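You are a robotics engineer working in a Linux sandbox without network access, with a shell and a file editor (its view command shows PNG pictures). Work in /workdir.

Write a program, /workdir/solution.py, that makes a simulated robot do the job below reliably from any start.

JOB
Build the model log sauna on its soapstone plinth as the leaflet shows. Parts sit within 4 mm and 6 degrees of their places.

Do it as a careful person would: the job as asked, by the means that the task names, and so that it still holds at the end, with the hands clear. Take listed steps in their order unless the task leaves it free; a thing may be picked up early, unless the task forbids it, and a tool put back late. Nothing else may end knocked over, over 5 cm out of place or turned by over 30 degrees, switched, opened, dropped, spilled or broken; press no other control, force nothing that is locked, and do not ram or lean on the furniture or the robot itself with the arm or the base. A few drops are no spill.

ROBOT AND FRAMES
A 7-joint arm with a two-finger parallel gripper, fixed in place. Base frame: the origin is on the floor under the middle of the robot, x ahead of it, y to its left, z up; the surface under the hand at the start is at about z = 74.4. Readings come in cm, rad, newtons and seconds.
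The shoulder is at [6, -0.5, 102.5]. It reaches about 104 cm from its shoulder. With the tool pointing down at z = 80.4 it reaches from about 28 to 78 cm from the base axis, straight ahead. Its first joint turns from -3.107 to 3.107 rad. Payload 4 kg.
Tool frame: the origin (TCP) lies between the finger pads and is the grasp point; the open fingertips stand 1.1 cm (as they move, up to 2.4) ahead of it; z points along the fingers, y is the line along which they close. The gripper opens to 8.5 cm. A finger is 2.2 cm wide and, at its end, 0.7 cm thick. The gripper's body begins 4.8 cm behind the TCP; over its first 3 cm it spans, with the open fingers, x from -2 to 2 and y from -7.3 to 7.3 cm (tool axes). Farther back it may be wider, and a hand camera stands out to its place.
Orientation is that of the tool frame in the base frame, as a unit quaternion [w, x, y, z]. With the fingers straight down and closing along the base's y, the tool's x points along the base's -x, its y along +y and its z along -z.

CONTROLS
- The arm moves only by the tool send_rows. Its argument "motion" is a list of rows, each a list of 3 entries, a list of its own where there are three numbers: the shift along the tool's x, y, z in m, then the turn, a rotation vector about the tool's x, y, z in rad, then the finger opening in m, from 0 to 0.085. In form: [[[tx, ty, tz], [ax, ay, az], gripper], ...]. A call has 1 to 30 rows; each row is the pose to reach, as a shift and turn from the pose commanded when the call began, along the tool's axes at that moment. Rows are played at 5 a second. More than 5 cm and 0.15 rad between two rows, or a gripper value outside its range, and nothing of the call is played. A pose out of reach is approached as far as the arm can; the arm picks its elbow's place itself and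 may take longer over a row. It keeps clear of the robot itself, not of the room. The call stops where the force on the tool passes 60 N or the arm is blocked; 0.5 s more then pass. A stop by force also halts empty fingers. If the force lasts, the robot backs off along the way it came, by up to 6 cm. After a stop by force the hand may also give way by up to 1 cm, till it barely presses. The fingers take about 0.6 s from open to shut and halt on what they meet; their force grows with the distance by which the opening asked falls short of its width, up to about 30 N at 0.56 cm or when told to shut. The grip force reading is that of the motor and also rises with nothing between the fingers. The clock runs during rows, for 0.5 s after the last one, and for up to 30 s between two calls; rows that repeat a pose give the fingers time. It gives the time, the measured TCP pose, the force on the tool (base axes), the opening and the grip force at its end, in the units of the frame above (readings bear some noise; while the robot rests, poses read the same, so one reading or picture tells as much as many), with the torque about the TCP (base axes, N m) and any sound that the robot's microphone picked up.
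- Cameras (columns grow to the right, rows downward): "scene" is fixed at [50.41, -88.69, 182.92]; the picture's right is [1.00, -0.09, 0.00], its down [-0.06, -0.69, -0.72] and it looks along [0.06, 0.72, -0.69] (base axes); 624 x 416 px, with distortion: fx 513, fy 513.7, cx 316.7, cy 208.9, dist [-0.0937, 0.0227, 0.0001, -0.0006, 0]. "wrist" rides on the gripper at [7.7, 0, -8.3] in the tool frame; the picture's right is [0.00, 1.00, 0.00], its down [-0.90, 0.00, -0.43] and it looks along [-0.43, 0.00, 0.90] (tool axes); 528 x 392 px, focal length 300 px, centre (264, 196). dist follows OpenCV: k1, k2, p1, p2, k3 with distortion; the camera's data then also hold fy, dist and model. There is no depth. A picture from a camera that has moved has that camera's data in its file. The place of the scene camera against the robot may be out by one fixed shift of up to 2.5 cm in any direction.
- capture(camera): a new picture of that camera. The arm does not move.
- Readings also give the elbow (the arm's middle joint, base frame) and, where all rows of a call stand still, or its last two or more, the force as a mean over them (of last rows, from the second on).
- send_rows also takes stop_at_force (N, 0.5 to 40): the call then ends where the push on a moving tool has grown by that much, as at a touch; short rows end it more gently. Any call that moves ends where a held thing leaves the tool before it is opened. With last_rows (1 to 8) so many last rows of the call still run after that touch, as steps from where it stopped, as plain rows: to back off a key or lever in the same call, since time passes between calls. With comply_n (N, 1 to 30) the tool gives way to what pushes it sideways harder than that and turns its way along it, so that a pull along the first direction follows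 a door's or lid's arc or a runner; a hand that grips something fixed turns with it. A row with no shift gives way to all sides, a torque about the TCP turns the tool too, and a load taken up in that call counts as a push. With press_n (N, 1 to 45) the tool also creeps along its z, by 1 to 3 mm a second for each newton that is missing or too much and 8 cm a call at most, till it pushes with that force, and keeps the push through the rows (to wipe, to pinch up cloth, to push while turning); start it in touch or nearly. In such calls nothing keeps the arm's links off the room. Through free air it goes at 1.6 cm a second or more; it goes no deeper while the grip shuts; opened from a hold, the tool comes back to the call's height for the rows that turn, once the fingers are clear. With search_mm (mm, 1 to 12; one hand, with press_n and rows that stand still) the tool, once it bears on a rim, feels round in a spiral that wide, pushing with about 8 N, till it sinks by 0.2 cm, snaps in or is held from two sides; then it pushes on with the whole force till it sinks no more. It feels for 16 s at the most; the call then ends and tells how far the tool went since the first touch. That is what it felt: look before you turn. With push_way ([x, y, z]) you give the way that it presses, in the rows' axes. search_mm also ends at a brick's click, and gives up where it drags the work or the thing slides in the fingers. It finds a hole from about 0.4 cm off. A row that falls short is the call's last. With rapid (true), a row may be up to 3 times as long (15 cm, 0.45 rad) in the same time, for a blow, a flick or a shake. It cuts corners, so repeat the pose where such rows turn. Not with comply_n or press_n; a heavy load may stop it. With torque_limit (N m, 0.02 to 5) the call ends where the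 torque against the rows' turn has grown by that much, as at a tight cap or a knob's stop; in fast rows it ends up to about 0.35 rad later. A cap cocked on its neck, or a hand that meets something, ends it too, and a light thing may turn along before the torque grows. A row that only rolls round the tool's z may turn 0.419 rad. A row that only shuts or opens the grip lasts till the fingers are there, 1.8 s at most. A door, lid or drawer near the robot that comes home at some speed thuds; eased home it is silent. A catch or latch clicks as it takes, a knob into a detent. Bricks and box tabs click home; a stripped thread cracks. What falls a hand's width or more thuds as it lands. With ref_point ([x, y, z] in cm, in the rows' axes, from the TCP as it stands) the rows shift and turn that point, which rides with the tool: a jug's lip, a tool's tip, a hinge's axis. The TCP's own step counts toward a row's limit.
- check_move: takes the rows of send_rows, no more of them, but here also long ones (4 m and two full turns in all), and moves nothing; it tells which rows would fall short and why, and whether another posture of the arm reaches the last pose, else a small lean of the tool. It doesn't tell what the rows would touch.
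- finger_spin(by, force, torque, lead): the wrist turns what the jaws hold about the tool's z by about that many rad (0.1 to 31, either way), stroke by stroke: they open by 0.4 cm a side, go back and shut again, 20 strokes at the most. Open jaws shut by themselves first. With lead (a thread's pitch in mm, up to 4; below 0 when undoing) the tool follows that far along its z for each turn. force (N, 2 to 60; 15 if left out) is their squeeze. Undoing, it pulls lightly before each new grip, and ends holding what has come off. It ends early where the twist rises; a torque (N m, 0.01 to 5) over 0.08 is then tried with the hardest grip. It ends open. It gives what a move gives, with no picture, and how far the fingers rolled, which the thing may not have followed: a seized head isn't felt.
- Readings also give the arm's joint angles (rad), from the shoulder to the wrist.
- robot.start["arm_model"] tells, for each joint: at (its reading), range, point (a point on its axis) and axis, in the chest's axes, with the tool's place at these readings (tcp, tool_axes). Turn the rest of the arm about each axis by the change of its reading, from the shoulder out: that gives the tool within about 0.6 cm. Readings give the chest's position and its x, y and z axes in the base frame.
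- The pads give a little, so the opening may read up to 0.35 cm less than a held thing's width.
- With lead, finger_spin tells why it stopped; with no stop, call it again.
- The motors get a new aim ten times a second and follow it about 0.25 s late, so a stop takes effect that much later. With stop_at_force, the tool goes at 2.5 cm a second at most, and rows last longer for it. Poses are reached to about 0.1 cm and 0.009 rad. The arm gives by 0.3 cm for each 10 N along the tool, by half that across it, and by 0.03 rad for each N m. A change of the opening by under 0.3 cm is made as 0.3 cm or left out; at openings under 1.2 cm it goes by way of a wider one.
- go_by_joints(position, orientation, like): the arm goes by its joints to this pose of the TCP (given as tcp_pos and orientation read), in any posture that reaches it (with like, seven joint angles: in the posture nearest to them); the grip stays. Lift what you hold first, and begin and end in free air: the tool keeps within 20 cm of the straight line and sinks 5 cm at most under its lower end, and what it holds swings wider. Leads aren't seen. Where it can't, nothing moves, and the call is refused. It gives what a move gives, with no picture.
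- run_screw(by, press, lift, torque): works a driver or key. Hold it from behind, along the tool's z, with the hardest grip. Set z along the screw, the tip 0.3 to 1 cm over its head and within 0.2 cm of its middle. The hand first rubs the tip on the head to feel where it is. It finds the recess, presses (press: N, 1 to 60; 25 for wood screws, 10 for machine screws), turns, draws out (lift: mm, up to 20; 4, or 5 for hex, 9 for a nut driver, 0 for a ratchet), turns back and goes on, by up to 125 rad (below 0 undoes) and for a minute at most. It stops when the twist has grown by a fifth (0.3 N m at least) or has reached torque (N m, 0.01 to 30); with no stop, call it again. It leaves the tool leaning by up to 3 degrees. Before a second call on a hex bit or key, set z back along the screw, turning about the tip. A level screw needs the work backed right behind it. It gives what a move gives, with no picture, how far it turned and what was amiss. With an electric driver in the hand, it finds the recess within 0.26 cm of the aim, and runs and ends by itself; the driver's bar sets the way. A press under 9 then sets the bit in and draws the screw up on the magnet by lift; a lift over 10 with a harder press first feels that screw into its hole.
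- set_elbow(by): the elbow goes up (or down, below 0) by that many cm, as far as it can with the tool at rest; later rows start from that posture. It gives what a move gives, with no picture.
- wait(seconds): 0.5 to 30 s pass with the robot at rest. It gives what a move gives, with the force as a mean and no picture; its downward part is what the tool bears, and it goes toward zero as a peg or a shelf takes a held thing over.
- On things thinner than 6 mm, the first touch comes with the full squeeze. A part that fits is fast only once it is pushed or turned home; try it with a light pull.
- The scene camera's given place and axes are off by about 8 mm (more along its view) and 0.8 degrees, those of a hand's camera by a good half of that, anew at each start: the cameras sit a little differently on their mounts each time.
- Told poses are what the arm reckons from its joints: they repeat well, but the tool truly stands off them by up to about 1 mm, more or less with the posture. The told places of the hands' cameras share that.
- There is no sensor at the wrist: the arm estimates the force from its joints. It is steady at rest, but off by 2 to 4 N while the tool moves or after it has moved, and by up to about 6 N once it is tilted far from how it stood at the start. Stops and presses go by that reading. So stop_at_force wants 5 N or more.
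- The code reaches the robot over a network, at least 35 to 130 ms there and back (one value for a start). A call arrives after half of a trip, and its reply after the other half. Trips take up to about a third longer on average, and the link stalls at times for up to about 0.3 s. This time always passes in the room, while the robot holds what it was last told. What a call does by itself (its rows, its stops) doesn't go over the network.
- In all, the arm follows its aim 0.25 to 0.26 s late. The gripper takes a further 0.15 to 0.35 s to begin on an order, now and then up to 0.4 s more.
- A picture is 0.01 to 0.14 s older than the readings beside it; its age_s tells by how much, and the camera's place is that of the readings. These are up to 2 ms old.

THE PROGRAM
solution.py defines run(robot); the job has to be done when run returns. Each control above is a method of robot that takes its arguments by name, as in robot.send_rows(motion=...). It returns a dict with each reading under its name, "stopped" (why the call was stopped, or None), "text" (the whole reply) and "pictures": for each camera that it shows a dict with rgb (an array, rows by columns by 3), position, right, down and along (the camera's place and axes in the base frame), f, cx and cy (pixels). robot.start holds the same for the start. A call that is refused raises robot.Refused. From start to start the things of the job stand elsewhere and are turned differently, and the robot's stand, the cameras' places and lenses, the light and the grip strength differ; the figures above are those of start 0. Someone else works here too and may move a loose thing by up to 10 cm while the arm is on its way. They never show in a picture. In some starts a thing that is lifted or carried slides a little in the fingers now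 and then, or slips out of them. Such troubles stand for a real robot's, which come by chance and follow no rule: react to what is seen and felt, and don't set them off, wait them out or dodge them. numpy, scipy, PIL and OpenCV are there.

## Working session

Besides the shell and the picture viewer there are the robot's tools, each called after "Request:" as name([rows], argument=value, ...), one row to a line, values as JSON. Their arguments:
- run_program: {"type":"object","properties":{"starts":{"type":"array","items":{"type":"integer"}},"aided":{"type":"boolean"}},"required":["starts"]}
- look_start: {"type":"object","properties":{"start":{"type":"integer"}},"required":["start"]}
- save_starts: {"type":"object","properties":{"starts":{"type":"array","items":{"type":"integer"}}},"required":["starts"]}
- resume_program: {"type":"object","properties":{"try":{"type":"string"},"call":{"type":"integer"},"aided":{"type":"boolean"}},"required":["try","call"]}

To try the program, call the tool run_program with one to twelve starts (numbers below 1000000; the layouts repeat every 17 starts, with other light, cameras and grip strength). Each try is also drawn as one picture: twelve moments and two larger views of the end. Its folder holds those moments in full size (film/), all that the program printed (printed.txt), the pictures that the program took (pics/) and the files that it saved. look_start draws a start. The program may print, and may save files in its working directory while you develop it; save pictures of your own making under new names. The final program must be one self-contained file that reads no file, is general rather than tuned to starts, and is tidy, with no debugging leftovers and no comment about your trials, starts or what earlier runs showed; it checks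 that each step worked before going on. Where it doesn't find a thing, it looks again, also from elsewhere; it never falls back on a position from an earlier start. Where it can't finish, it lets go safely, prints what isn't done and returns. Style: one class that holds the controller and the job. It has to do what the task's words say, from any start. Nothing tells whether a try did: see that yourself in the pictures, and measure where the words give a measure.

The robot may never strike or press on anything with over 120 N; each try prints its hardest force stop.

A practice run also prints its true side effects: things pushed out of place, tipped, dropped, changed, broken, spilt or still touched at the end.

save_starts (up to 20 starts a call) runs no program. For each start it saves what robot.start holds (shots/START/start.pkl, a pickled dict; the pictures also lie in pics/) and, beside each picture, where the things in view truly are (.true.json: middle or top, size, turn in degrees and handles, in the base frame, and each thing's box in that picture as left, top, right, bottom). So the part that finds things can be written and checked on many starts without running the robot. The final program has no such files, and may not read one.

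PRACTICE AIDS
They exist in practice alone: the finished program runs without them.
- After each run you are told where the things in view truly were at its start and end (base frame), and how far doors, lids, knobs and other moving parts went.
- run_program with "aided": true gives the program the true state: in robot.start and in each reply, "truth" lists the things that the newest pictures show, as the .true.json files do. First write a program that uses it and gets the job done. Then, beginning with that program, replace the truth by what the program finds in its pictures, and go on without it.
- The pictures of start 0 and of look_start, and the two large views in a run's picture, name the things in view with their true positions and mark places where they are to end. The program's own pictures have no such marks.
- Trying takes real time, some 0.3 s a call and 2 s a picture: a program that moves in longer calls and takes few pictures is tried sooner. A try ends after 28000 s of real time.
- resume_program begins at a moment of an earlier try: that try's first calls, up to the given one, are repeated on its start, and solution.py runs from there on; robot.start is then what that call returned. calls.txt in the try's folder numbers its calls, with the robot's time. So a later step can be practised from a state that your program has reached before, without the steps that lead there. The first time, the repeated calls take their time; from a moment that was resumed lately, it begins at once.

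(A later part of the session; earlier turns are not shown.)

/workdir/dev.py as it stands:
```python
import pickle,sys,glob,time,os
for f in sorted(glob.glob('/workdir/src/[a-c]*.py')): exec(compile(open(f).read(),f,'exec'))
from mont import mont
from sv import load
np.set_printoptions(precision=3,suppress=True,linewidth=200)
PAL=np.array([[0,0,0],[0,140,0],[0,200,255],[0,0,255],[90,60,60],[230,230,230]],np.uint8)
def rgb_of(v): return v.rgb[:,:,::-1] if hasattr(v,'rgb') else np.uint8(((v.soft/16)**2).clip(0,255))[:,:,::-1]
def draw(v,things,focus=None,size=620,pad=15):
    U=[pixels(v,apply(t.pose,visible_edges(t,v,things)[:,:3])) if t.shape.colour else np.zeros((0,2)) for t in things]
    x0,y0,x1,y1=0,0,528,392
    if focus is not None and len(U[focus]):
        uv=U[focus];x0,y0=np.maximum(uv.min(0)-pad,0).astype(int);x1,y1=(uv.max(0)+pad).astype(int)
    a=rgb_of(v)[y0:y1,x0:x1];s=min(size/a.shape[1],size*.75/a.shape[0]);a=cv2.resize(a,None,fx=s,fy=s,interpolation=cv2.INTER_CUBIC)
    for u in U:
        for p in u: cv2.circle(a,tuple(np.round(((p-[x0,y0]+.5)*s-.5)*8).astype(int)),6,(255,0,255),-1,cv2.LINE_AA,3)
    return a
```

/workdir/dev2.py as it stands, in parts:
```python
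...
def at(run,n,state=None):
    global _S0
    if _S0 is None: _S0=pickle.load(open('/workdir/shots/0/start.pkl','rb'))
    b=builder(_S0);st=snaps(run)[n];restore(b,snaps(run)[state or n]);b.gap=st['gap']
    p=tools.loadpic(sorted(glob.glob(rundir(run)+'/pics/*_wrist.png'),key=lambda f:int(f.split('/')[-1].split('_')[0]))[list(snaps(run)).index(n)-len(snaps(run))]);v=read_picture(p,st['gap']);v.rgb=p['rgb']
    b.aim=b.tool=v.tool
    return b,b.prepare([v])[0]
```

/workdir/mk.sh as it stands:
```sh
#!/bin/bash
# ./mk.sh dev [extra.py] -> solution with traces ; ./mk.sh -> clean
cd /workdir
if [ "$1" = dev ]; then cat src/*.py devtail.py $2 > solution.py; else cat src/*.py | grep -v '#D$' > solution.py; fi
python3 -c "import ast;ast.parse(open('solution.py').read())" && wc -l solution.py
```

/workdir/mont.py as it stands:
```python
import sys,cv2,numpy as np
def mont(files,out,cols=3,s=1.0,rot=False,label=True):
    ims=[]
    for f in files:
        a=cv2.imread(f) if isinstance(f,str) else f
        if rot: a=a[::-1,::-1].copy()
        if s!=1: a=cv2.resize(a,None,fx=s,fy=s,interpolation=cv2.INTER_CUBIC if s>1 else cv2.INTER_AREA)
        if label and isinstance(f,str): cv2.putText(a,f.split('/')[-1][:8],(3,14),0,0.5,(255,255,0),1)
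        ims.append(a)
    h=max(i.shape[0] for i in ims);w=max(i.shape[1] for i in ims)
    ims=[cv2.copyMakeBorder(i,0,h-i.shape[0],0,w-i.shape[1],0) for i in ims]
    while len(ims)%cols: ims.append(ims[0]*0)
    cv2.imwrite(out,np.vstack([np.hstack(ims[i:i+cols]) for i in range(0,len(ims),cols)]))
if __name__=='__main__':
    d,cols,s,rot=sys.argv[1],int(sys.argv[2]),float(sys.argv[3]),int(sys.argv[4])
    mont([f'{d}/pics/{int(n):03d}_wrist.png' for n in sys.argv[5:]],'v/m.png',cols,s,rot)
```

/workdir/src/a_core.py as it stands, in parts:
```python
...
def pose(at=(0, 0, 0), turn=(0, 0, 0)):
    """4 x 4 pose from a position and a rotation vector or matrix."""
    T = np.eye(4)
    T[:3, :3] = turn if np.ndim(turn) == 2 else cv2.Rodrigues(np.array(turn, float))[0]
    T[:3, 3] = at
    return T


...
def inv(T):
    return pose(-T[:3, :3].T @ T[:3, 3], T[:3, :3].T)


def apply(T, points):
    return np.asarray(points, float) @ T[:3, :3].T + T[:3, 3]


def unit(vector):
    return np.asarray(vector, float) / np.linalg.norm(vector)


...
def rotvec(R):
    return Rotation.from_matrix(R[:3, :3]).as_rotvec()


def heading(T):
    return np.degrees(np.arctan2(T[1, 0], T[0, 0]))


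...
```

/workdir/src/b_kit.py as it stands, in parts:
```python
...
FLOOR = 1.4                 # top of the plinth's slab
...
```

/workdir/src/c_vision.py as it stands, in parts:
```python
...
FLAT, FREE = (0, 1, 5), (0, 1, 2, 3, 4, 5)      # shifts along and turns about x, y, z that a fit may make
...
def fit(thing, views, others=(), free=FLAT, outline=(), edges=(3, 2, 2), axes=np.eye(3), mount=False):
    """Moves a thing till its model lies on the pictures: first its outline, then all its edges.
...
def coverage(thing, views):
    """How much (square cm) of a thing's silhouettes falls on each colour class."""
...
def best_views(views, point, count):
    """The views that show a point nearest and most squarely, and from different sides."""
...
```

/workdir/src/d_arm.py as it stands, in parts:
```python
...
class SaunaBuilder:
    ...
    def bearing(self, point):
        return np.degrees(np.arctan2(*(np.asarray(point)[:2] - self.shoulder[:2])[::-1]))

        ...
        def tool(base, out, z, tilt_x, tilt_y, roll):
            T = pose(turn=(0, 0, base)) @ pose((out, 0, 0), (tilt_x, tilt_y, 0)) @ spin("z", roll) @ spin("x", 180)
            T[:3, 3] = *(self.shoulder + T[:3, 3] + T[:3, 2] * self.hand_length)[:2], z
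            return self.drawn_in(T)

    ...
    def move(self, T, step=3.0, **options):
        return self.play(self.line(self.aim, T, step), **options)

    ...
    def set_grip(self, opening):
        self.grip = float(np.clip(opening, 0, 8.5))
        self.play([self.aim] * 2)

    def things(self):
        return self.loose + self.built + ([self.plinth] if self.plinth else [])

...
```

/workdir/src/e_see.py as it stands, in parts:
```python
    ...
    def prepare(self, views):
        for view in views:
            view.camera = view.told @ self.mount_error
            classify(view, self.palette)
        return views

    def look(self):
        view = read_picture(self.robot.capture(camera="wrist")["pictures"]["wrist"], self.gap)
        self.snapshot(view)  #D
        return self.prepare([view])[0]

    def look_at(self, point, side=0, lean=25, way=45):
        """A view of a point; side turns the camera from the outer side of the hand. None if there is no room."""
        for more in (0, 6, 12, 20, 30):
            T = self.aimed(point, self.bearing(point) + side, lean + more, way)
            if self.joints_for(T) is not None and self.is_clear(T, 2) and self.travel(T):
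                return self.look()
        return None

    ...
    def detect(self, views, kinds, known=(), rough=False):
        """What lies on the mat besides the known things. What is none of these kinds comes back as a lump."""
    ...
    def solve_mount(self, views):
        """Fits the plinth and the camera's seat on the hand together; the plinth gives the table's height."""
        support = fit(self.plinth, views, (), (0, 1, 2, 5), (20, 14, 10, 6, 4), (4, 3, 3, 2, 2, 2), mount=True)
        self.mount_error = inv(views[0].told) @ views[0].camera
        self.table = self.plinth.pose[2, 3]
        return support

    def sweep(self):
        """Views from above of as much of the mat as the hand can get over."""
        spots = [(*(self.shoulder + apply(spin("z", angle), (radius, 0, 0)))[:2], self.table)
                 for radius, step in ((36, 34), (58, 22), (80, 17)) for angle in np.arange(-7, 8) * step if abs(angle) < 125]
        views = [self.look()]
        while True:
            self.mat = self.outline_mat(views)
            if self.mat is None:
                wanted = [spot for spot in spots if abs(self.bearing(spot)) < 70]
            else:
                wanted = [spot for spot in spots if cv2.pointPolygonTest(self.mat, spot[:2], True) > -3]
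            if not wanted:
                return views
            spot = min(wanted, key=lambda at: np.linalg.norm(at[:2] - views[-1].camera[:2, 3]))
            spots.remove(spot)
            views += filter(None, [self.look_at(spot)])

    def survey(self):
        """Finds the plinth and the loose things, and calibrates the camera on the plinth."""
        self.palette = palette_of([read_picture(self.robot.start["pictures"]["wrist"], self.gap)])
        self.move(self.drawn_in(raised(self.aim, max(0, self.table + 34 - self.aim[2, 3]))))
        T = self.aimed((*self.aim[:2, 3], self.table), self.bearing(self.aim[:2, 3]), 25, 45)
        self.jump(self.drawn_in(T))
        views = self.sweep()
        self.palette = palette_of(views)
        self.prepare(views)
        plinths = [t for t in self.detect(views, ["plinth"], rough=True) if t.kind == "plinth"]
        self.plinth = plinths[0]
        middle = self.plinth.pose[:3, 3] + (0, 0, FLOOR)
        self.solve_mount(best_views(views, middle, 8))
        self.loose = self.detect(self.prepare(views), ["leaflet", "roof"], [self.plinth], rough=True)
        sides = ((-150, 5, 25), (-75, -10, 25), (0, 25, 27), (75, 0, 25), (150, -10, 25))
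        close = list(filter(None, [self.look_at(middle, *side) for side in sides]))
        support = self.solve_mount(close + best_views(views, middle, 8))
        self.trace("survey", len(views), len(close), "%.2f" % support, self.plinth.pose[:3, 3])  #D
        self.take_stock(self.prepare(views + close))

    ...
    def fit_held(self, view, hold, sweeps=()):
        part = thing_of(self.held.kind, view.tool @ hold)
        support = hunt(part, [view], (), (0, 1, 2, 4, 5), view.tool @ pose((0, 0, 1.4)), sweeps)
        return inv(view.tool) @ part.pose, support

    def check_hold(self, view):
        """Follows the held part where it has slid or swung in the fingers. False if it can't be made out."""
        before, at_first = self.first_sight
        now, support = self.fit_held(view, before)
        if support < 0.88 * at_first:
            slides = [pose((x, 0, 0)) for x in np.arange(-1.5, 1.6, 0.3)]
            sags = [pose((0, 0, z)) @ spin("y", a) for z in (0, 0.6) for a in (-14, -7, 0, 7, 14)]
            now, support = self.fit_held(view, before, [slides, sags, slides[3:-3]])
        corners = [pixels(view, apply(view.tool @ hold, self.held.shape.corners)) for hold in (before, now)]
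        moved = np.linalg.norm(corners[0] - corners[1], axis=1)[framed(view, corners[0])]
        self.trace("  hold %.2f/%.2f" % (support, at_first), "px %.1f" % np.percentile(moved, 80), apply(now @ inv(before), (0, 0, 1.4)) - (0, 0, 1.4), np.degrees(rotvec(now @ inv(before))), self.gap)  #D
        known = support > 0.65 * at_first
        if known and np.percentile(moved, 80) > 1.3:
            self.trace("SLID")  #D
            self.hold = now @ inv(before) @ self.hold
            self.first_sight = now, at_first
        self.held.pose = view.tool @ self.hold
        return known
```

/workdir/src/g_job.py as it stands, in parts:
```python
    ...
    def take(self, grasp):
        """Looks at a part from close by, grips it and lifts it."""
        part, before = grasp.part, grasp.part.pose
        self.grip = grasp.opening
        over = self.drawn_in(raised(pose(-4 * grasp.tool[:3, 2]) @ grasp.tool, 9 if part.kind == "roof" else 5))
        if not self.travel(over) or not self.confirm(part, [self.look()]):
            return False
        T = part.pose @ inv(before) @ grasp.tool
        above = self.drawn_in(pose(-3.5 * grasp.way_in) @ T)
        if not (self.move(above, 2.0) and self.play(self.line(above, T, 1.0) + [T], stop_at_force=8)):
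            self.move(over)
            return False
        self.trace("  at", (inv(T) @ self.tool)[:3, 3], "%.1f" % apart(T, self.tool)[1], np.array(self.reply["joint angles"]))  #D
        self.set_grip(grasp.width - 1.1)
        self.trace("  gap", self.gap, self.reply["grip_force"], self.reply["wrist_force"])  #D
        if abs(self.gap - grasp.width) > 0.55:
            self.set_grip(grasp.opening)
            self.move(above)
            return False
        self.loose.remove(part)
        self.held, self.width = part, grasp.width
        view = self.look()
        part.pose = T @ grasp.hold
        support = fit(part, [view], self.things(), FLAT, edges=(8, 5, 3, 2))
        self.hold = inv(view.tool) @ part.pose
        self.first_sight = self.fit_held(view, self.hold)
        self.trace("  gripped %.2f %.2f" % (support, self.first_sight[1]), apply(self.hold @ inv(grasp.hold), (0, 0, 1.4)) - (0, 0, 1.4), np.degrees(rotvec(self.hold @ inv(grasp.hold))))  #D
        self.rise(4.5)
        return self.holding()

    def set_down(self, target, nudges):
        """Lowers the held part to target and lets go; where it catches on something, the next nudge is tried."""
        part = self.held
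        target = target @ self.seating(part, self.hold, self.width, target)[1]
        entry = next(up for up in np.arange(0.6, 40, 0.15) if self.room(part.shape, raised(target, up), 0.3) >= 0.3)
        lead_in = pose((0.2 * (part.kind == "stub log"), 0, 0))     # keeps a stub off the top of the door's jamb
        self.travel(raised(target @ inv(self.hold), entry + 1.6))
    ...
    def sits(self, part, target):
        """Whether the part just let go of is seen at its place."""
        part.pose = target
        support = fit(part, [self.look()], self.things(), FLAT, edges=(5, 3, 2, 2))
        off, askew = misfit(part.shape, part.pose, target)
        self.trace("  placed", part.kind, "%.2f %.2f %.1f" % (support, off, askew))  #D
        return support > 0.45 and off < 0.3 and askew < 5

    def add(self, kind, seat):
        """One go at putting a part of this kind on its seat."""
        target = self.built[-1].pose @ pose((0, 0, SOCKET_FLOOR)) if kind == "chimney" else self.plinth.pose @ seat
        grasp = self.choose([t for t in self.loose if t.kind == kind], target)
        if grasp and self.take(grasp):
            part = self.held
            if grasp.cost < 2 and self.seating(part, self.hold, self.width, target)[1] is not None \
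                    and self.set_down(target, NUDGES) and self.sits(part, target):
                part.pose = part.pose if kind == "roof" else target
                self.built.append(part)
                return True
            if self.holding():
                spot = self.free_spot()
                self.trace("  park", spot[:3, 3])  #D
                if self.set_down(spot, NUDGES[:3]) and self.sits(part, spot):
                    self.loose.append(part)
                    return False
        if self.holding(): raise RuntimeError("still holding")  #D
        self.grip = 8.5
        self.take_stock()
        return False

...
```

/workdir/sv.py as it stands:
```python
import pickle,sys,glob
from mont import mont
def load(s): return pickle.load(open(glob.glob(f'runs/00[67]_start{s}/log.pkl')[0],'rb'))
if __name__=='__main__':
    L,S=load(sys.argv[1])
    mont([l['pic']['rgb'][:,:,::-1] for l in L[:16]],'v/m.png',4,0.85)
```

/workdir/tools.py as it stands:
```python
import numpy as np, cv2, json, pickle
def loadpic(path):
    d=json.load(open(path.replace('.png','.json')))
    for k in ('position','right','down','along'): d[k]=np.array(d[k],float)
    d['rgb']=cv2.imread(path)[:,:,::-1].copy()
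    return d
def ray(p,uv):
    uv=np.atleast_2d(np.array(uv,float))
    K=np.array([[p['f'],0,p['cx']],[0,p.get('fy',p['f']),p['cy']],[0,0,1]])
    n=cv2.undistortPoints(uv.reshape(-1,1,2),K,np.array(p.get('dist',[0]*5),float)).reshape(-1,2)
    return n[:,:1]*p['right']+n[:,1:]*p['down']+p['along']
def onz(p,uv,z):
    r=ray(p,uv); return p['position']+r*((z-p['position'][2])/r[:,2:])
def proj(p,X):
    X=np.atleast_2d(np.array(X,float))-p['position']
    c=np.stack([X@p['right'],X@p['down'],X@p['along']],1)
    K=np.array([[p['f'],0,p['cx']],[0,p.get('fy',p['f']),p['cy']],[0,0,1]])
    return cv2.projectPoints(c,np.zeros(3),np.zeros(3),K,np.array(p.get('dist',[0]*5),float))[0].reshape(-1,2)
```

View /workdir/v/m.png

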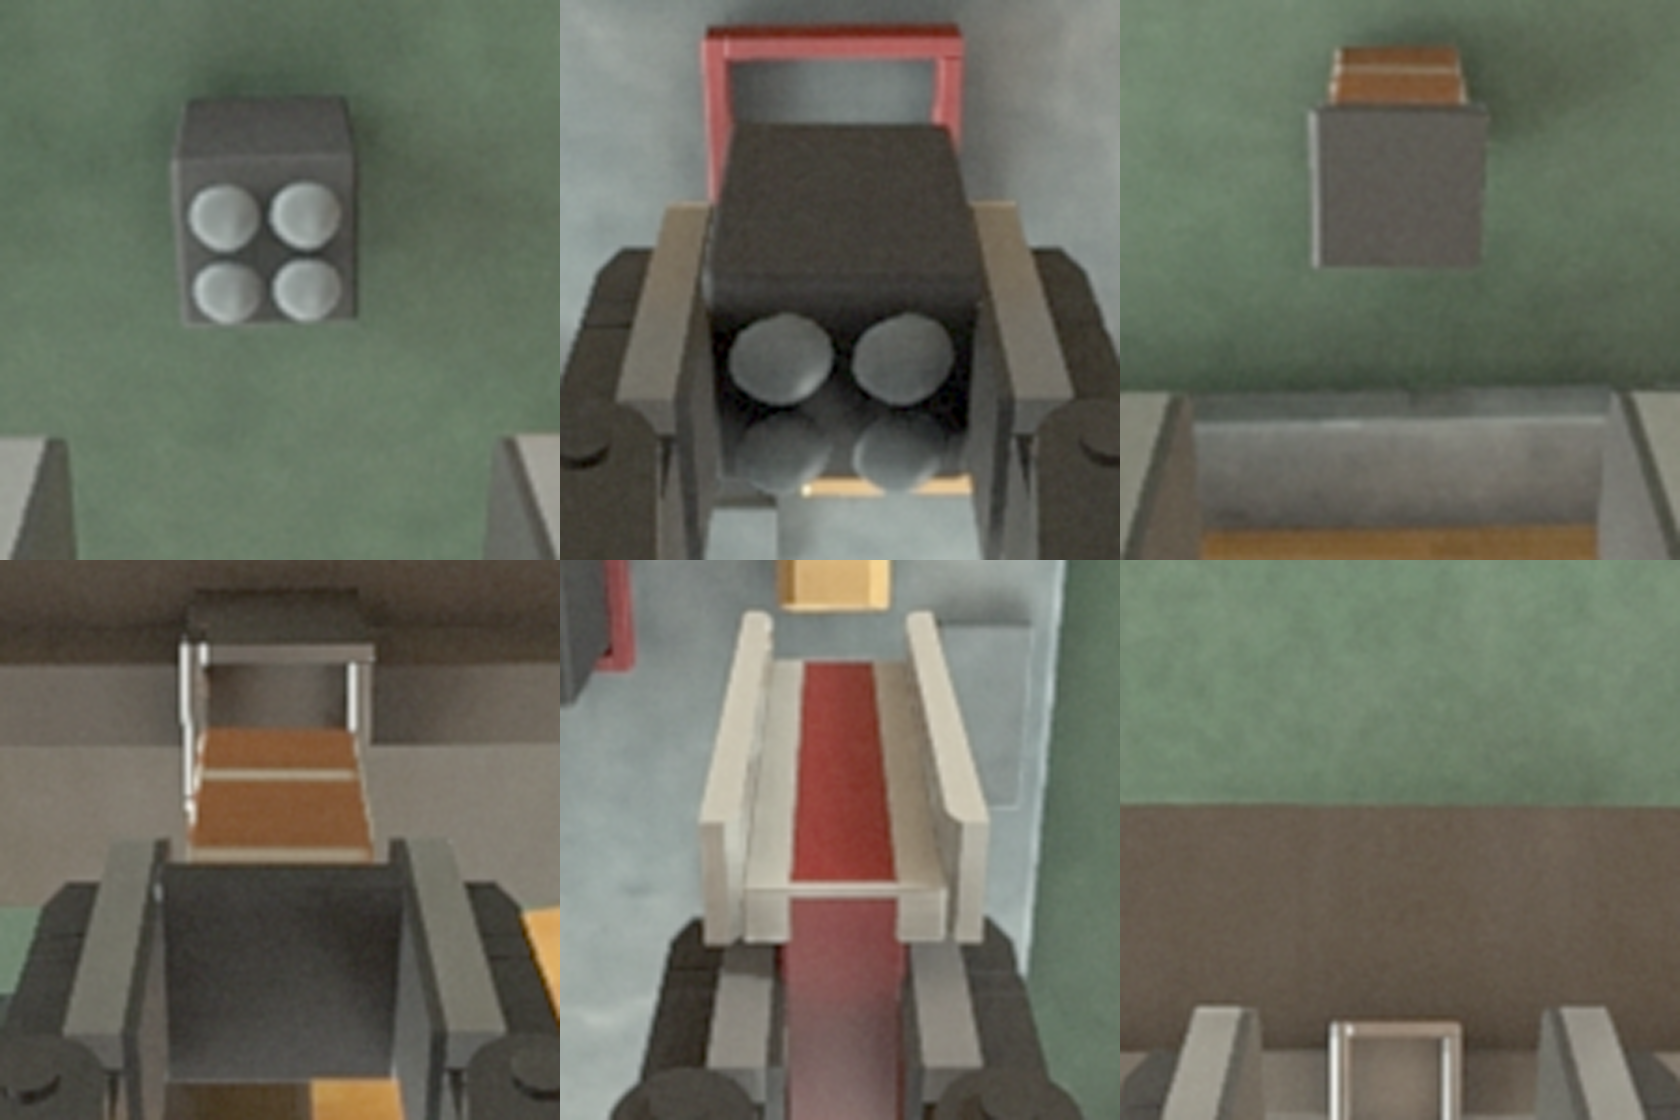

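```bash
cd /workdir && cat > show.py <<'E'
# show.py RUN cols size overlay n1 n2 ...   (env CROP=x0,y0,x1,y1)
from dev2 import *
run,cols,size,ov=sys.argv[1],int(sys.argv[2]),int(sys.argv[3]),int(sys.argv[4]);ims=[]
crop=os.environ.get('CROP');crop=crop and tuple(map(int,crop.split(',')))
for n in sys.argv[5:]:
    if ':' in n: run,n=n.split(':')
    n=int(n)
    b,v=at(run,n);T=b.things() if ov==2 else []
    if b.held and ov and b.hold is not None: b.held.pose=v.tool@b.hold;T=T+[b.held]
    a=draw(v,T,None,size,crop=crop);cv2.putText(a,str(n),(3,16),0,.55,(255,255,0),1);ims.append(a)
mont(ims,'v/m.png',cols)
E
sed -i 's/def draw(v,things,focus=None,size=620,pad=15):/def draw(v,things,focus=None,size=620,pad=15,crop=None):/; s/x0,y0,x1,y1=0,0,528,392/x0,y0,x1,y1=crop or (0,0,528,392)/' dev.py
CROP=174,100,354,260 python3 show.py 105 3 560 2 421 425 429 433 438 443 450 452 455
```

```text
(no output)
```

View /workdir/v/m.png

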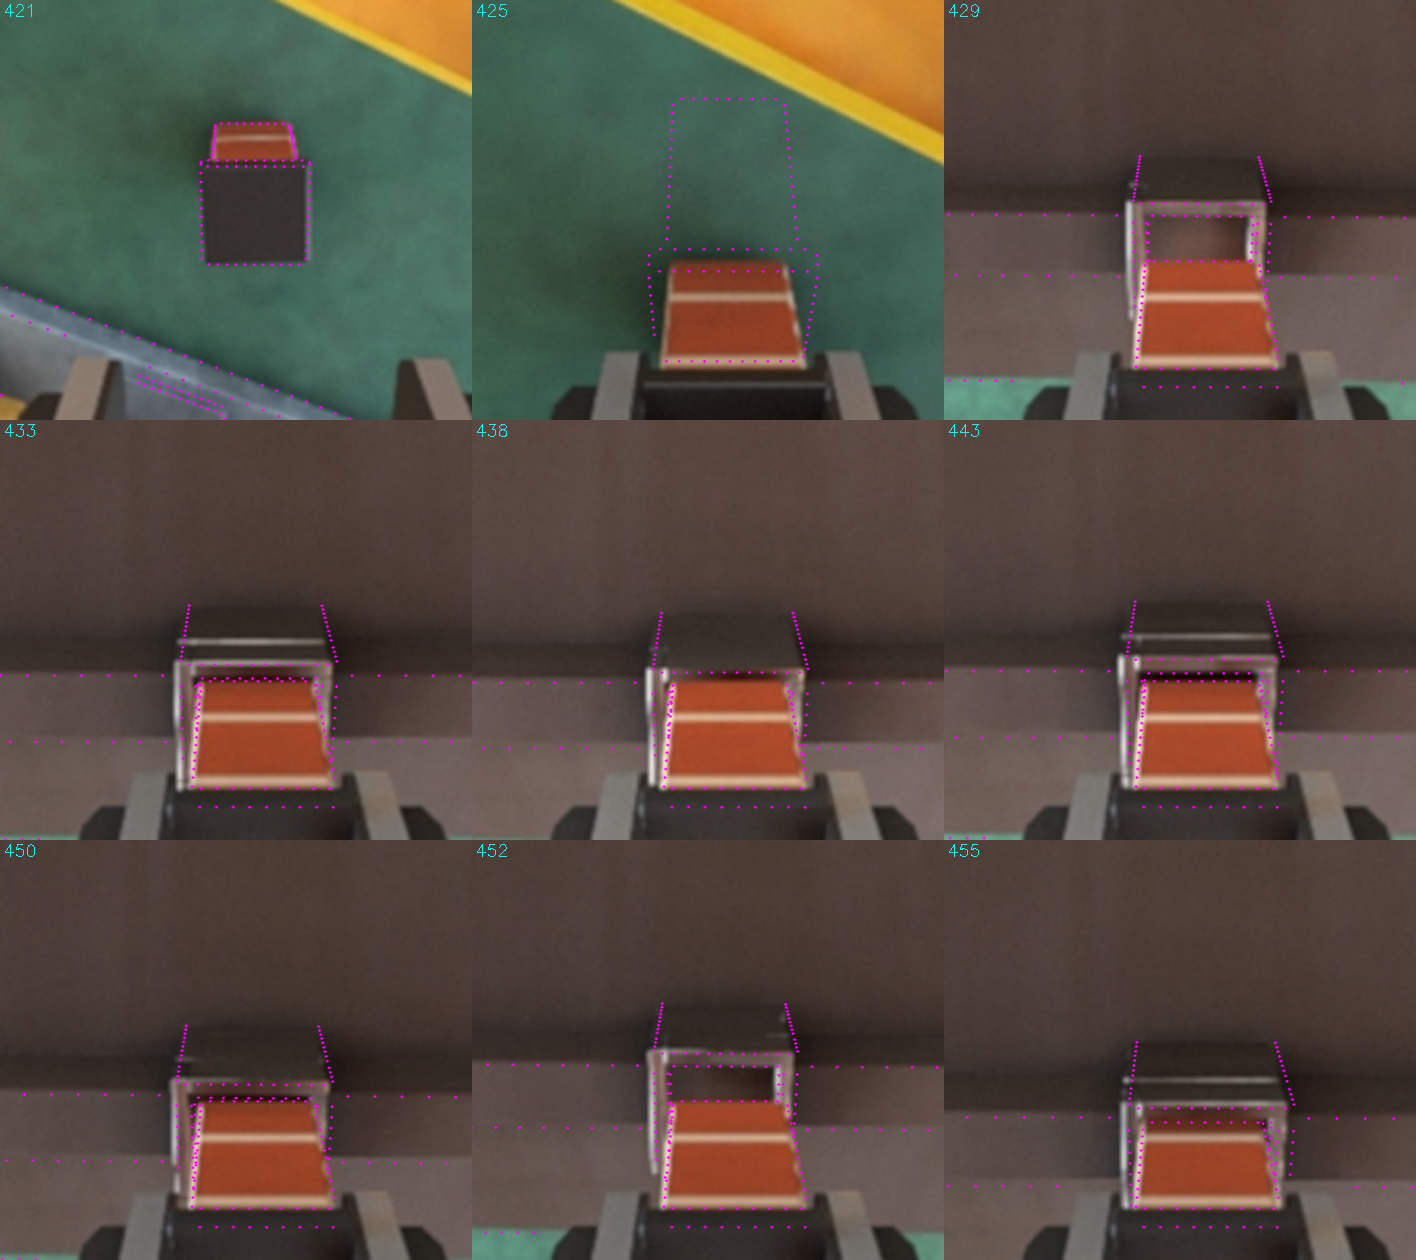

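```bash
cd /workdir && grep -v settle runs/010_start103/trace.txt | cut -c1-130 | grep -B3 -A6 "gripped 0.[0-3]\|gripped 0... 0.[0-3]" | head -40; CROP=164,60,364,260 python3 show.py 105 3 660 1 69 76 94
```

```text
 308   confirm long log 0.82 0.06 0.0 [ 0.  0. 41.  0.  0.  0.]
 310   at [ 0.   -0.07  0.06] 0.1 [ 1.02  1.14 -0.57  1.03  0.57  1.12  0.61]
 311   gap 1.8 25.6 [1.3, 0.4, -0.3]
 312   gripped 0.17 0.21 [-0.03 -0.03 -0.08] [-0.18 -0.06  0.48]
 315   hold 0.27/0.21 px 1.3 [ 0.03  0.01 -0.01] [-0.   -0.37 -0.05] 1.8
 315 SLID
 317   down True [ 0.04 -0.01  0.2 ] 0.39 [0.1, -0.4, 4.0]
 318   hold 0.30/0.21 px 7.5 [ 0.07 -0.02 -0.03] [-0.    3.42 -0.02] 1.8
 318 SLID
 318   seat 0.85 [ 0.2  -0.02  0.24]
```

View /workdir/v/m.png

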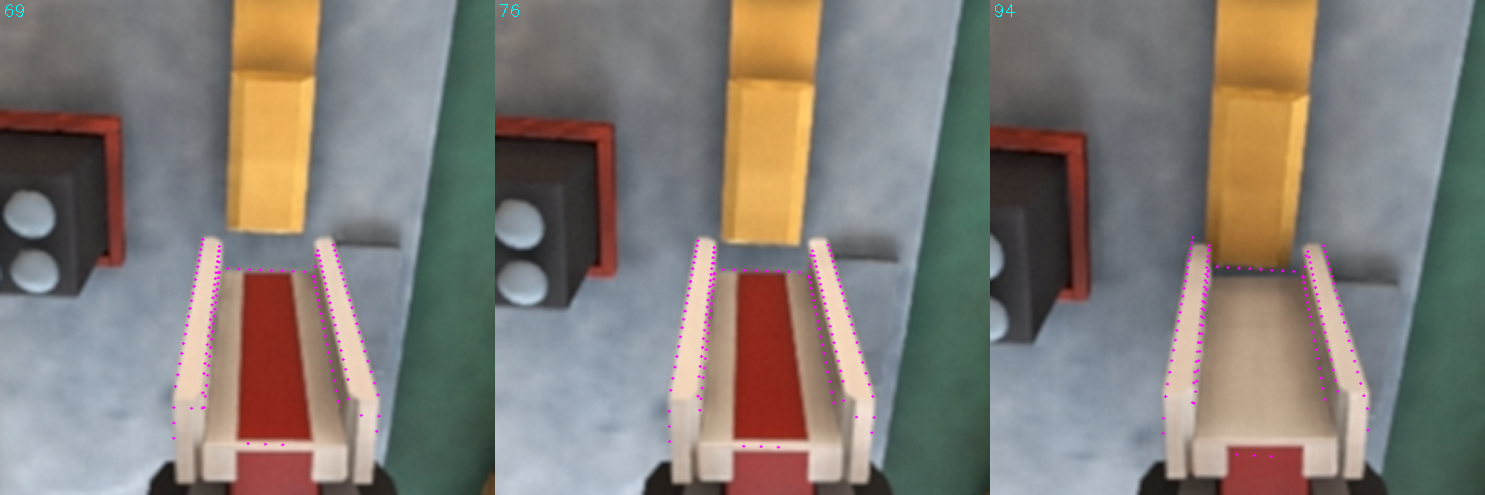

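```bash
cd /workdir && grep -v settle runs/010_start103/trace.txt | cut -c1-130 | sed -n '/^ 30[0-9] choose/,$p' | head -40; CROP=144,0,384,392 python3 show.py 103 3 1000 1 308 315 318
```

```text
 306 choose long log [26.11 60.56 73.23] cost 0.00 0.03 3.4 [0.   0.   2.92] [ 0.  0. -1.]
 308   confirm long log 0.82 0.06 0.0 [ 0.  0. 41.  0.  0.  0.]
 310   at [ 0.   -0.07  0.06] 0.1 [ 1.02  1.14 -0.57  1.03  0.57  1.12  0.61]
 311   gap 1.8 25.6 [1.3, 0.4, -0.3]
 312   gripped 0.17 0.21 [-0.03 -0.03 -0.08] [-0.18 -0.06  0.48]
 315   hold 0.27/0.21 px 1.3 [ 0.03  0.01 -0.01] [-0.   -0.37 -0.05] 1.8
 315 SLID
 317   down True [ 0.04 -0.01  0.2 ] 0.39 [0.1, -0.4, 4.0]
 318   hold 0.30/0.21 px 7.5 [ 0.07 -0.02 -0.03] [-0.    3.42 -0.02] 1.8
 318 SLID
 318   seat 0.85 [ 0.2  -0.02  0.24]
 320   hold 0.31/0.21 px 8.7 [0.07 0.   0.18] [-0.    1.95  0.  ] 1.8
 320 SLID
 322   down True [0.03 0.05 0.17] 0.56 [0.2, -0.5, 3.8]
 323   hold 0.32/0.21 px 8.4 [ 0.14 -0.05 -0.41] [-0.    1.36  0.27] 1.8
 323 SLID
 323   seat 0.90 [0.43 0.1  0.58]
 325   hold 0.26/0.21 px 4.7 [0.1  0.02 0.11] [ 0.   -0.06 -0.24] 1.8
 325 SLID
 328   down True [ 0.01 -0.01  0.13] 0.39 [-1.2, -1.3, 2.6]
 329   hold 0.30/0.21 px 5.2 [ 0.09  0.03 -0.14] [ 0.    2.25 -0.36] 1.8
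 329 SLID
 329   seat 0.71 [ 0.05 -0.03  0.28]
 331   hold 0.22/0.21 px 10.5 [ 0.22  0.   -0.03] [-0.  -0.1 -0. ] 1.8
 331 SLID
 334   down True [0.01 0.02 0.2 ] 0.42 [-1.8, 1.0, 3.1]
 335   hold 0.27/0.21 px 10.2 [ 0.28 -0.04 -0.24] [-0.    0.48  0.12] 1.8
 335 SLID
 335   seat 0.61 [ 0.36 -0.07  0.46]
 337   hold 0.24/0.21 px 7.5 [ 0.17  0.03 -0.04] [-0.   -0.5  -0.23] 1.8
 337 SLID
 341   play 0.42 0.1 time: 565.7 | tcp_pos: [55.01, 27.7, 81.41] | orientation: [0.027, 0.923, 0.378, -0.069] | wrist_force: [0.3,
 341   down False [-0.02 -0.06  0.42] 0.14 [0.3, -0.5, 0.3]
 342   hold 0.29/0.21 px 7.7 [0.19 0.01 0.01] [ 0.    0.59 -0.1 ] 1.8
 342 SLID
 342   seat 0.52 [0.13 0.13 0.41]
 344   hold 0.28/0.21 px 11.2 [ 0.25  0.01 -0.06] [ 0.   -0.1  -0.07] 1.8
 344 SLID
 346   play 0.39 0.4 time: 570.4 | tcp_pos: [55.01, 27.49, 81.42] | orientation: [0.027, 0.924, 0.374, -0.07] | wrist_force: [-0.5
 346   down False [0.02 0.04 0.39] 0.35 [-0.5, -0.4, 0.8]
```

View /workdir/v/m.png

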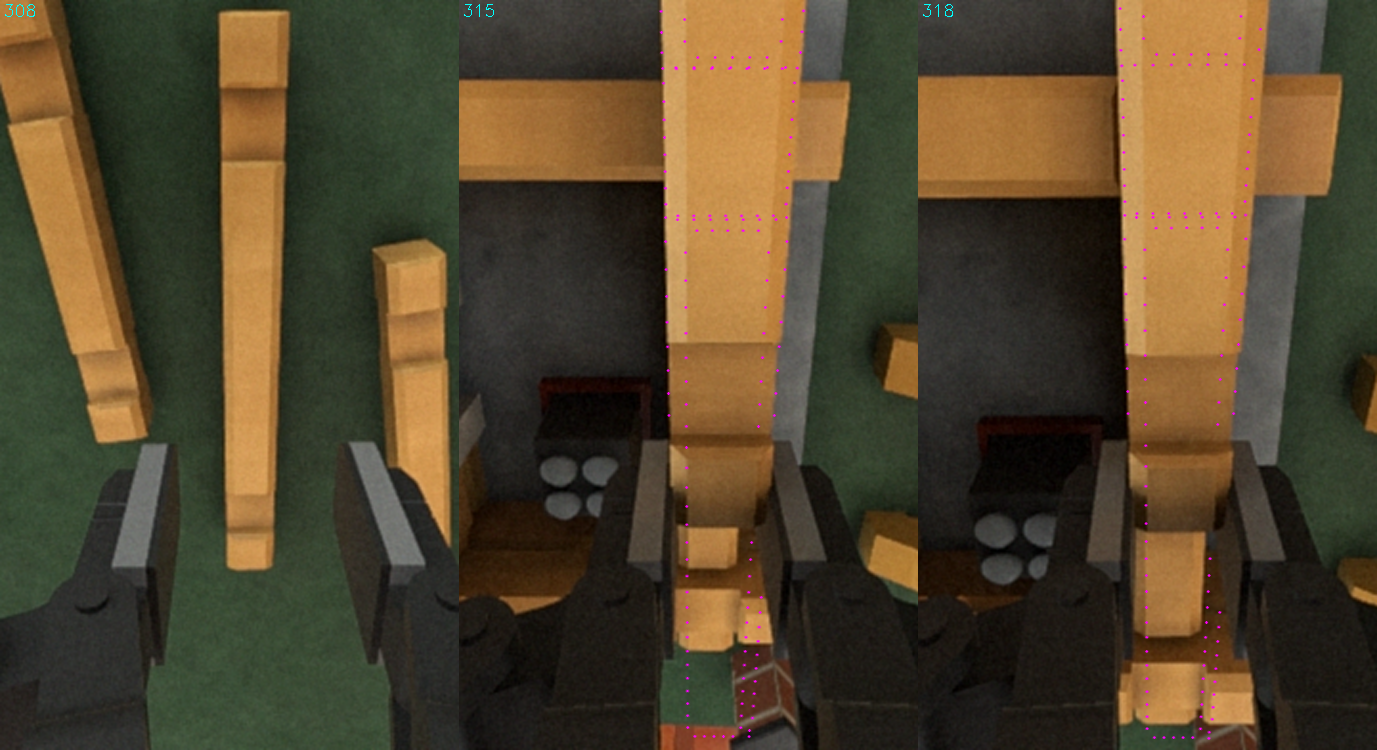

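```bash
cd /workdir
python3 - <<'E'
import re
p='src/e_see.py';s=open(p).read()
s=s.replace('''        plinths = [t for t in self.detect(views, ["plinth"], rough=True) if t.kind == "plinth"]
        self.plinth = plinths[0]
        middle = self.plinth.pose[:3, 3] + (0, 0, FLOOR)
        self.solve_mount(best_views(views, middle, 8))
''','''        for self.plinth in [t for t in self.detect(views, ["plinth"], rough=True) if t.kind == "plinth"]:
            self.mount_error = np.eye(4)
            middle = self.plinth.pose[:3, 3] + (0, 0, FLOOR)
            support = self.solve_mount(self.prepare(best_views(views, middle, 8)))
            self.trace("plinth?", middle, "%.2f" % support)  #D
            if support > 0.5:
                break
''')
s=s.replace("(0, 1, 2, 4, 5), view.tool","(0, 2, 4), view.tool")
s=s.replace('''        if known and np.percentile(moved, 80) > 1.3:
''','''        if self.held.kind in ("stove", "door", "chimney"):
            known = True
        elif known and np.percentile(moved, 80) > 1.3:
''')
open(p,'w').write(s)
p='src/g_job.py';s=open(p).read()
s=s.replace('''        self.loose.remove(part)
        self.held, self.width = part, grasp.width
        view = self.look()
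        part.pose = T @ grasp.hold
        support = fit(part, [view], self.things(), FLAT, edges=(8, 5, 3, 2))
        self.hold = inv(view.tool) @ part.pose
''','''        view = self.look()
        lag = inv(view.tool) @ T
        part.pose = view.tool @ pose(lag[:3, 3] * (1, 0, 1), rotvec(lag) * (0, 1, 0)) @ grasp.hold
        along = unit(np.cross(view.tool[:3, 1], (0, 0, 1)))
        support = fit(part, [view], self.things(), (0,), edges=(6, 3, 2), axes=np.c_[along, np.cross((0, 0, 1), along), (0, 0, 1)])
        self.trace("  cover", coverage(part, [view]).round(1))  #D
        if support < 0.3:
            self.trace("MOVED %.2f" % support)  #D
            self.set_grip(grasp.opening)
            self.move(above)
            return False
        self.loose.remove(part)
        self.held, self.width = part, grasp.width
        self.hold = inv(view.tool) @ part.pose
''')
s=s.replace('''                self.trace("  park", spot[:3, 3])  #D
                if self.set_down''','''                self.trace("  park", spot if spot is None else spot[:3, 3])  #D
                if spot is not None and self.set_down''')
s=s.replace('''        support = fit(part, [self.look()], self.things(), FLAT, edges=(5, 3, 2, 2))
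''','''        views = [self.look()]
        if part.kind == "roof":
            side = (heading(target) - self.bearing(target[:3, 3])) % 180 - 90
            self.built.append(part)
            views += filter(None, [self.look_at(apply(target, (0, 0, 4)), side, 15, 27)])
            self.built.pop()
        support = fit(part, views, self.things(), FLAT, edges=(5, 3, 2, 2))
''')
open(p,'w').write(s)
E
./mk.sh dev
```

```text
1183 solution.py
```

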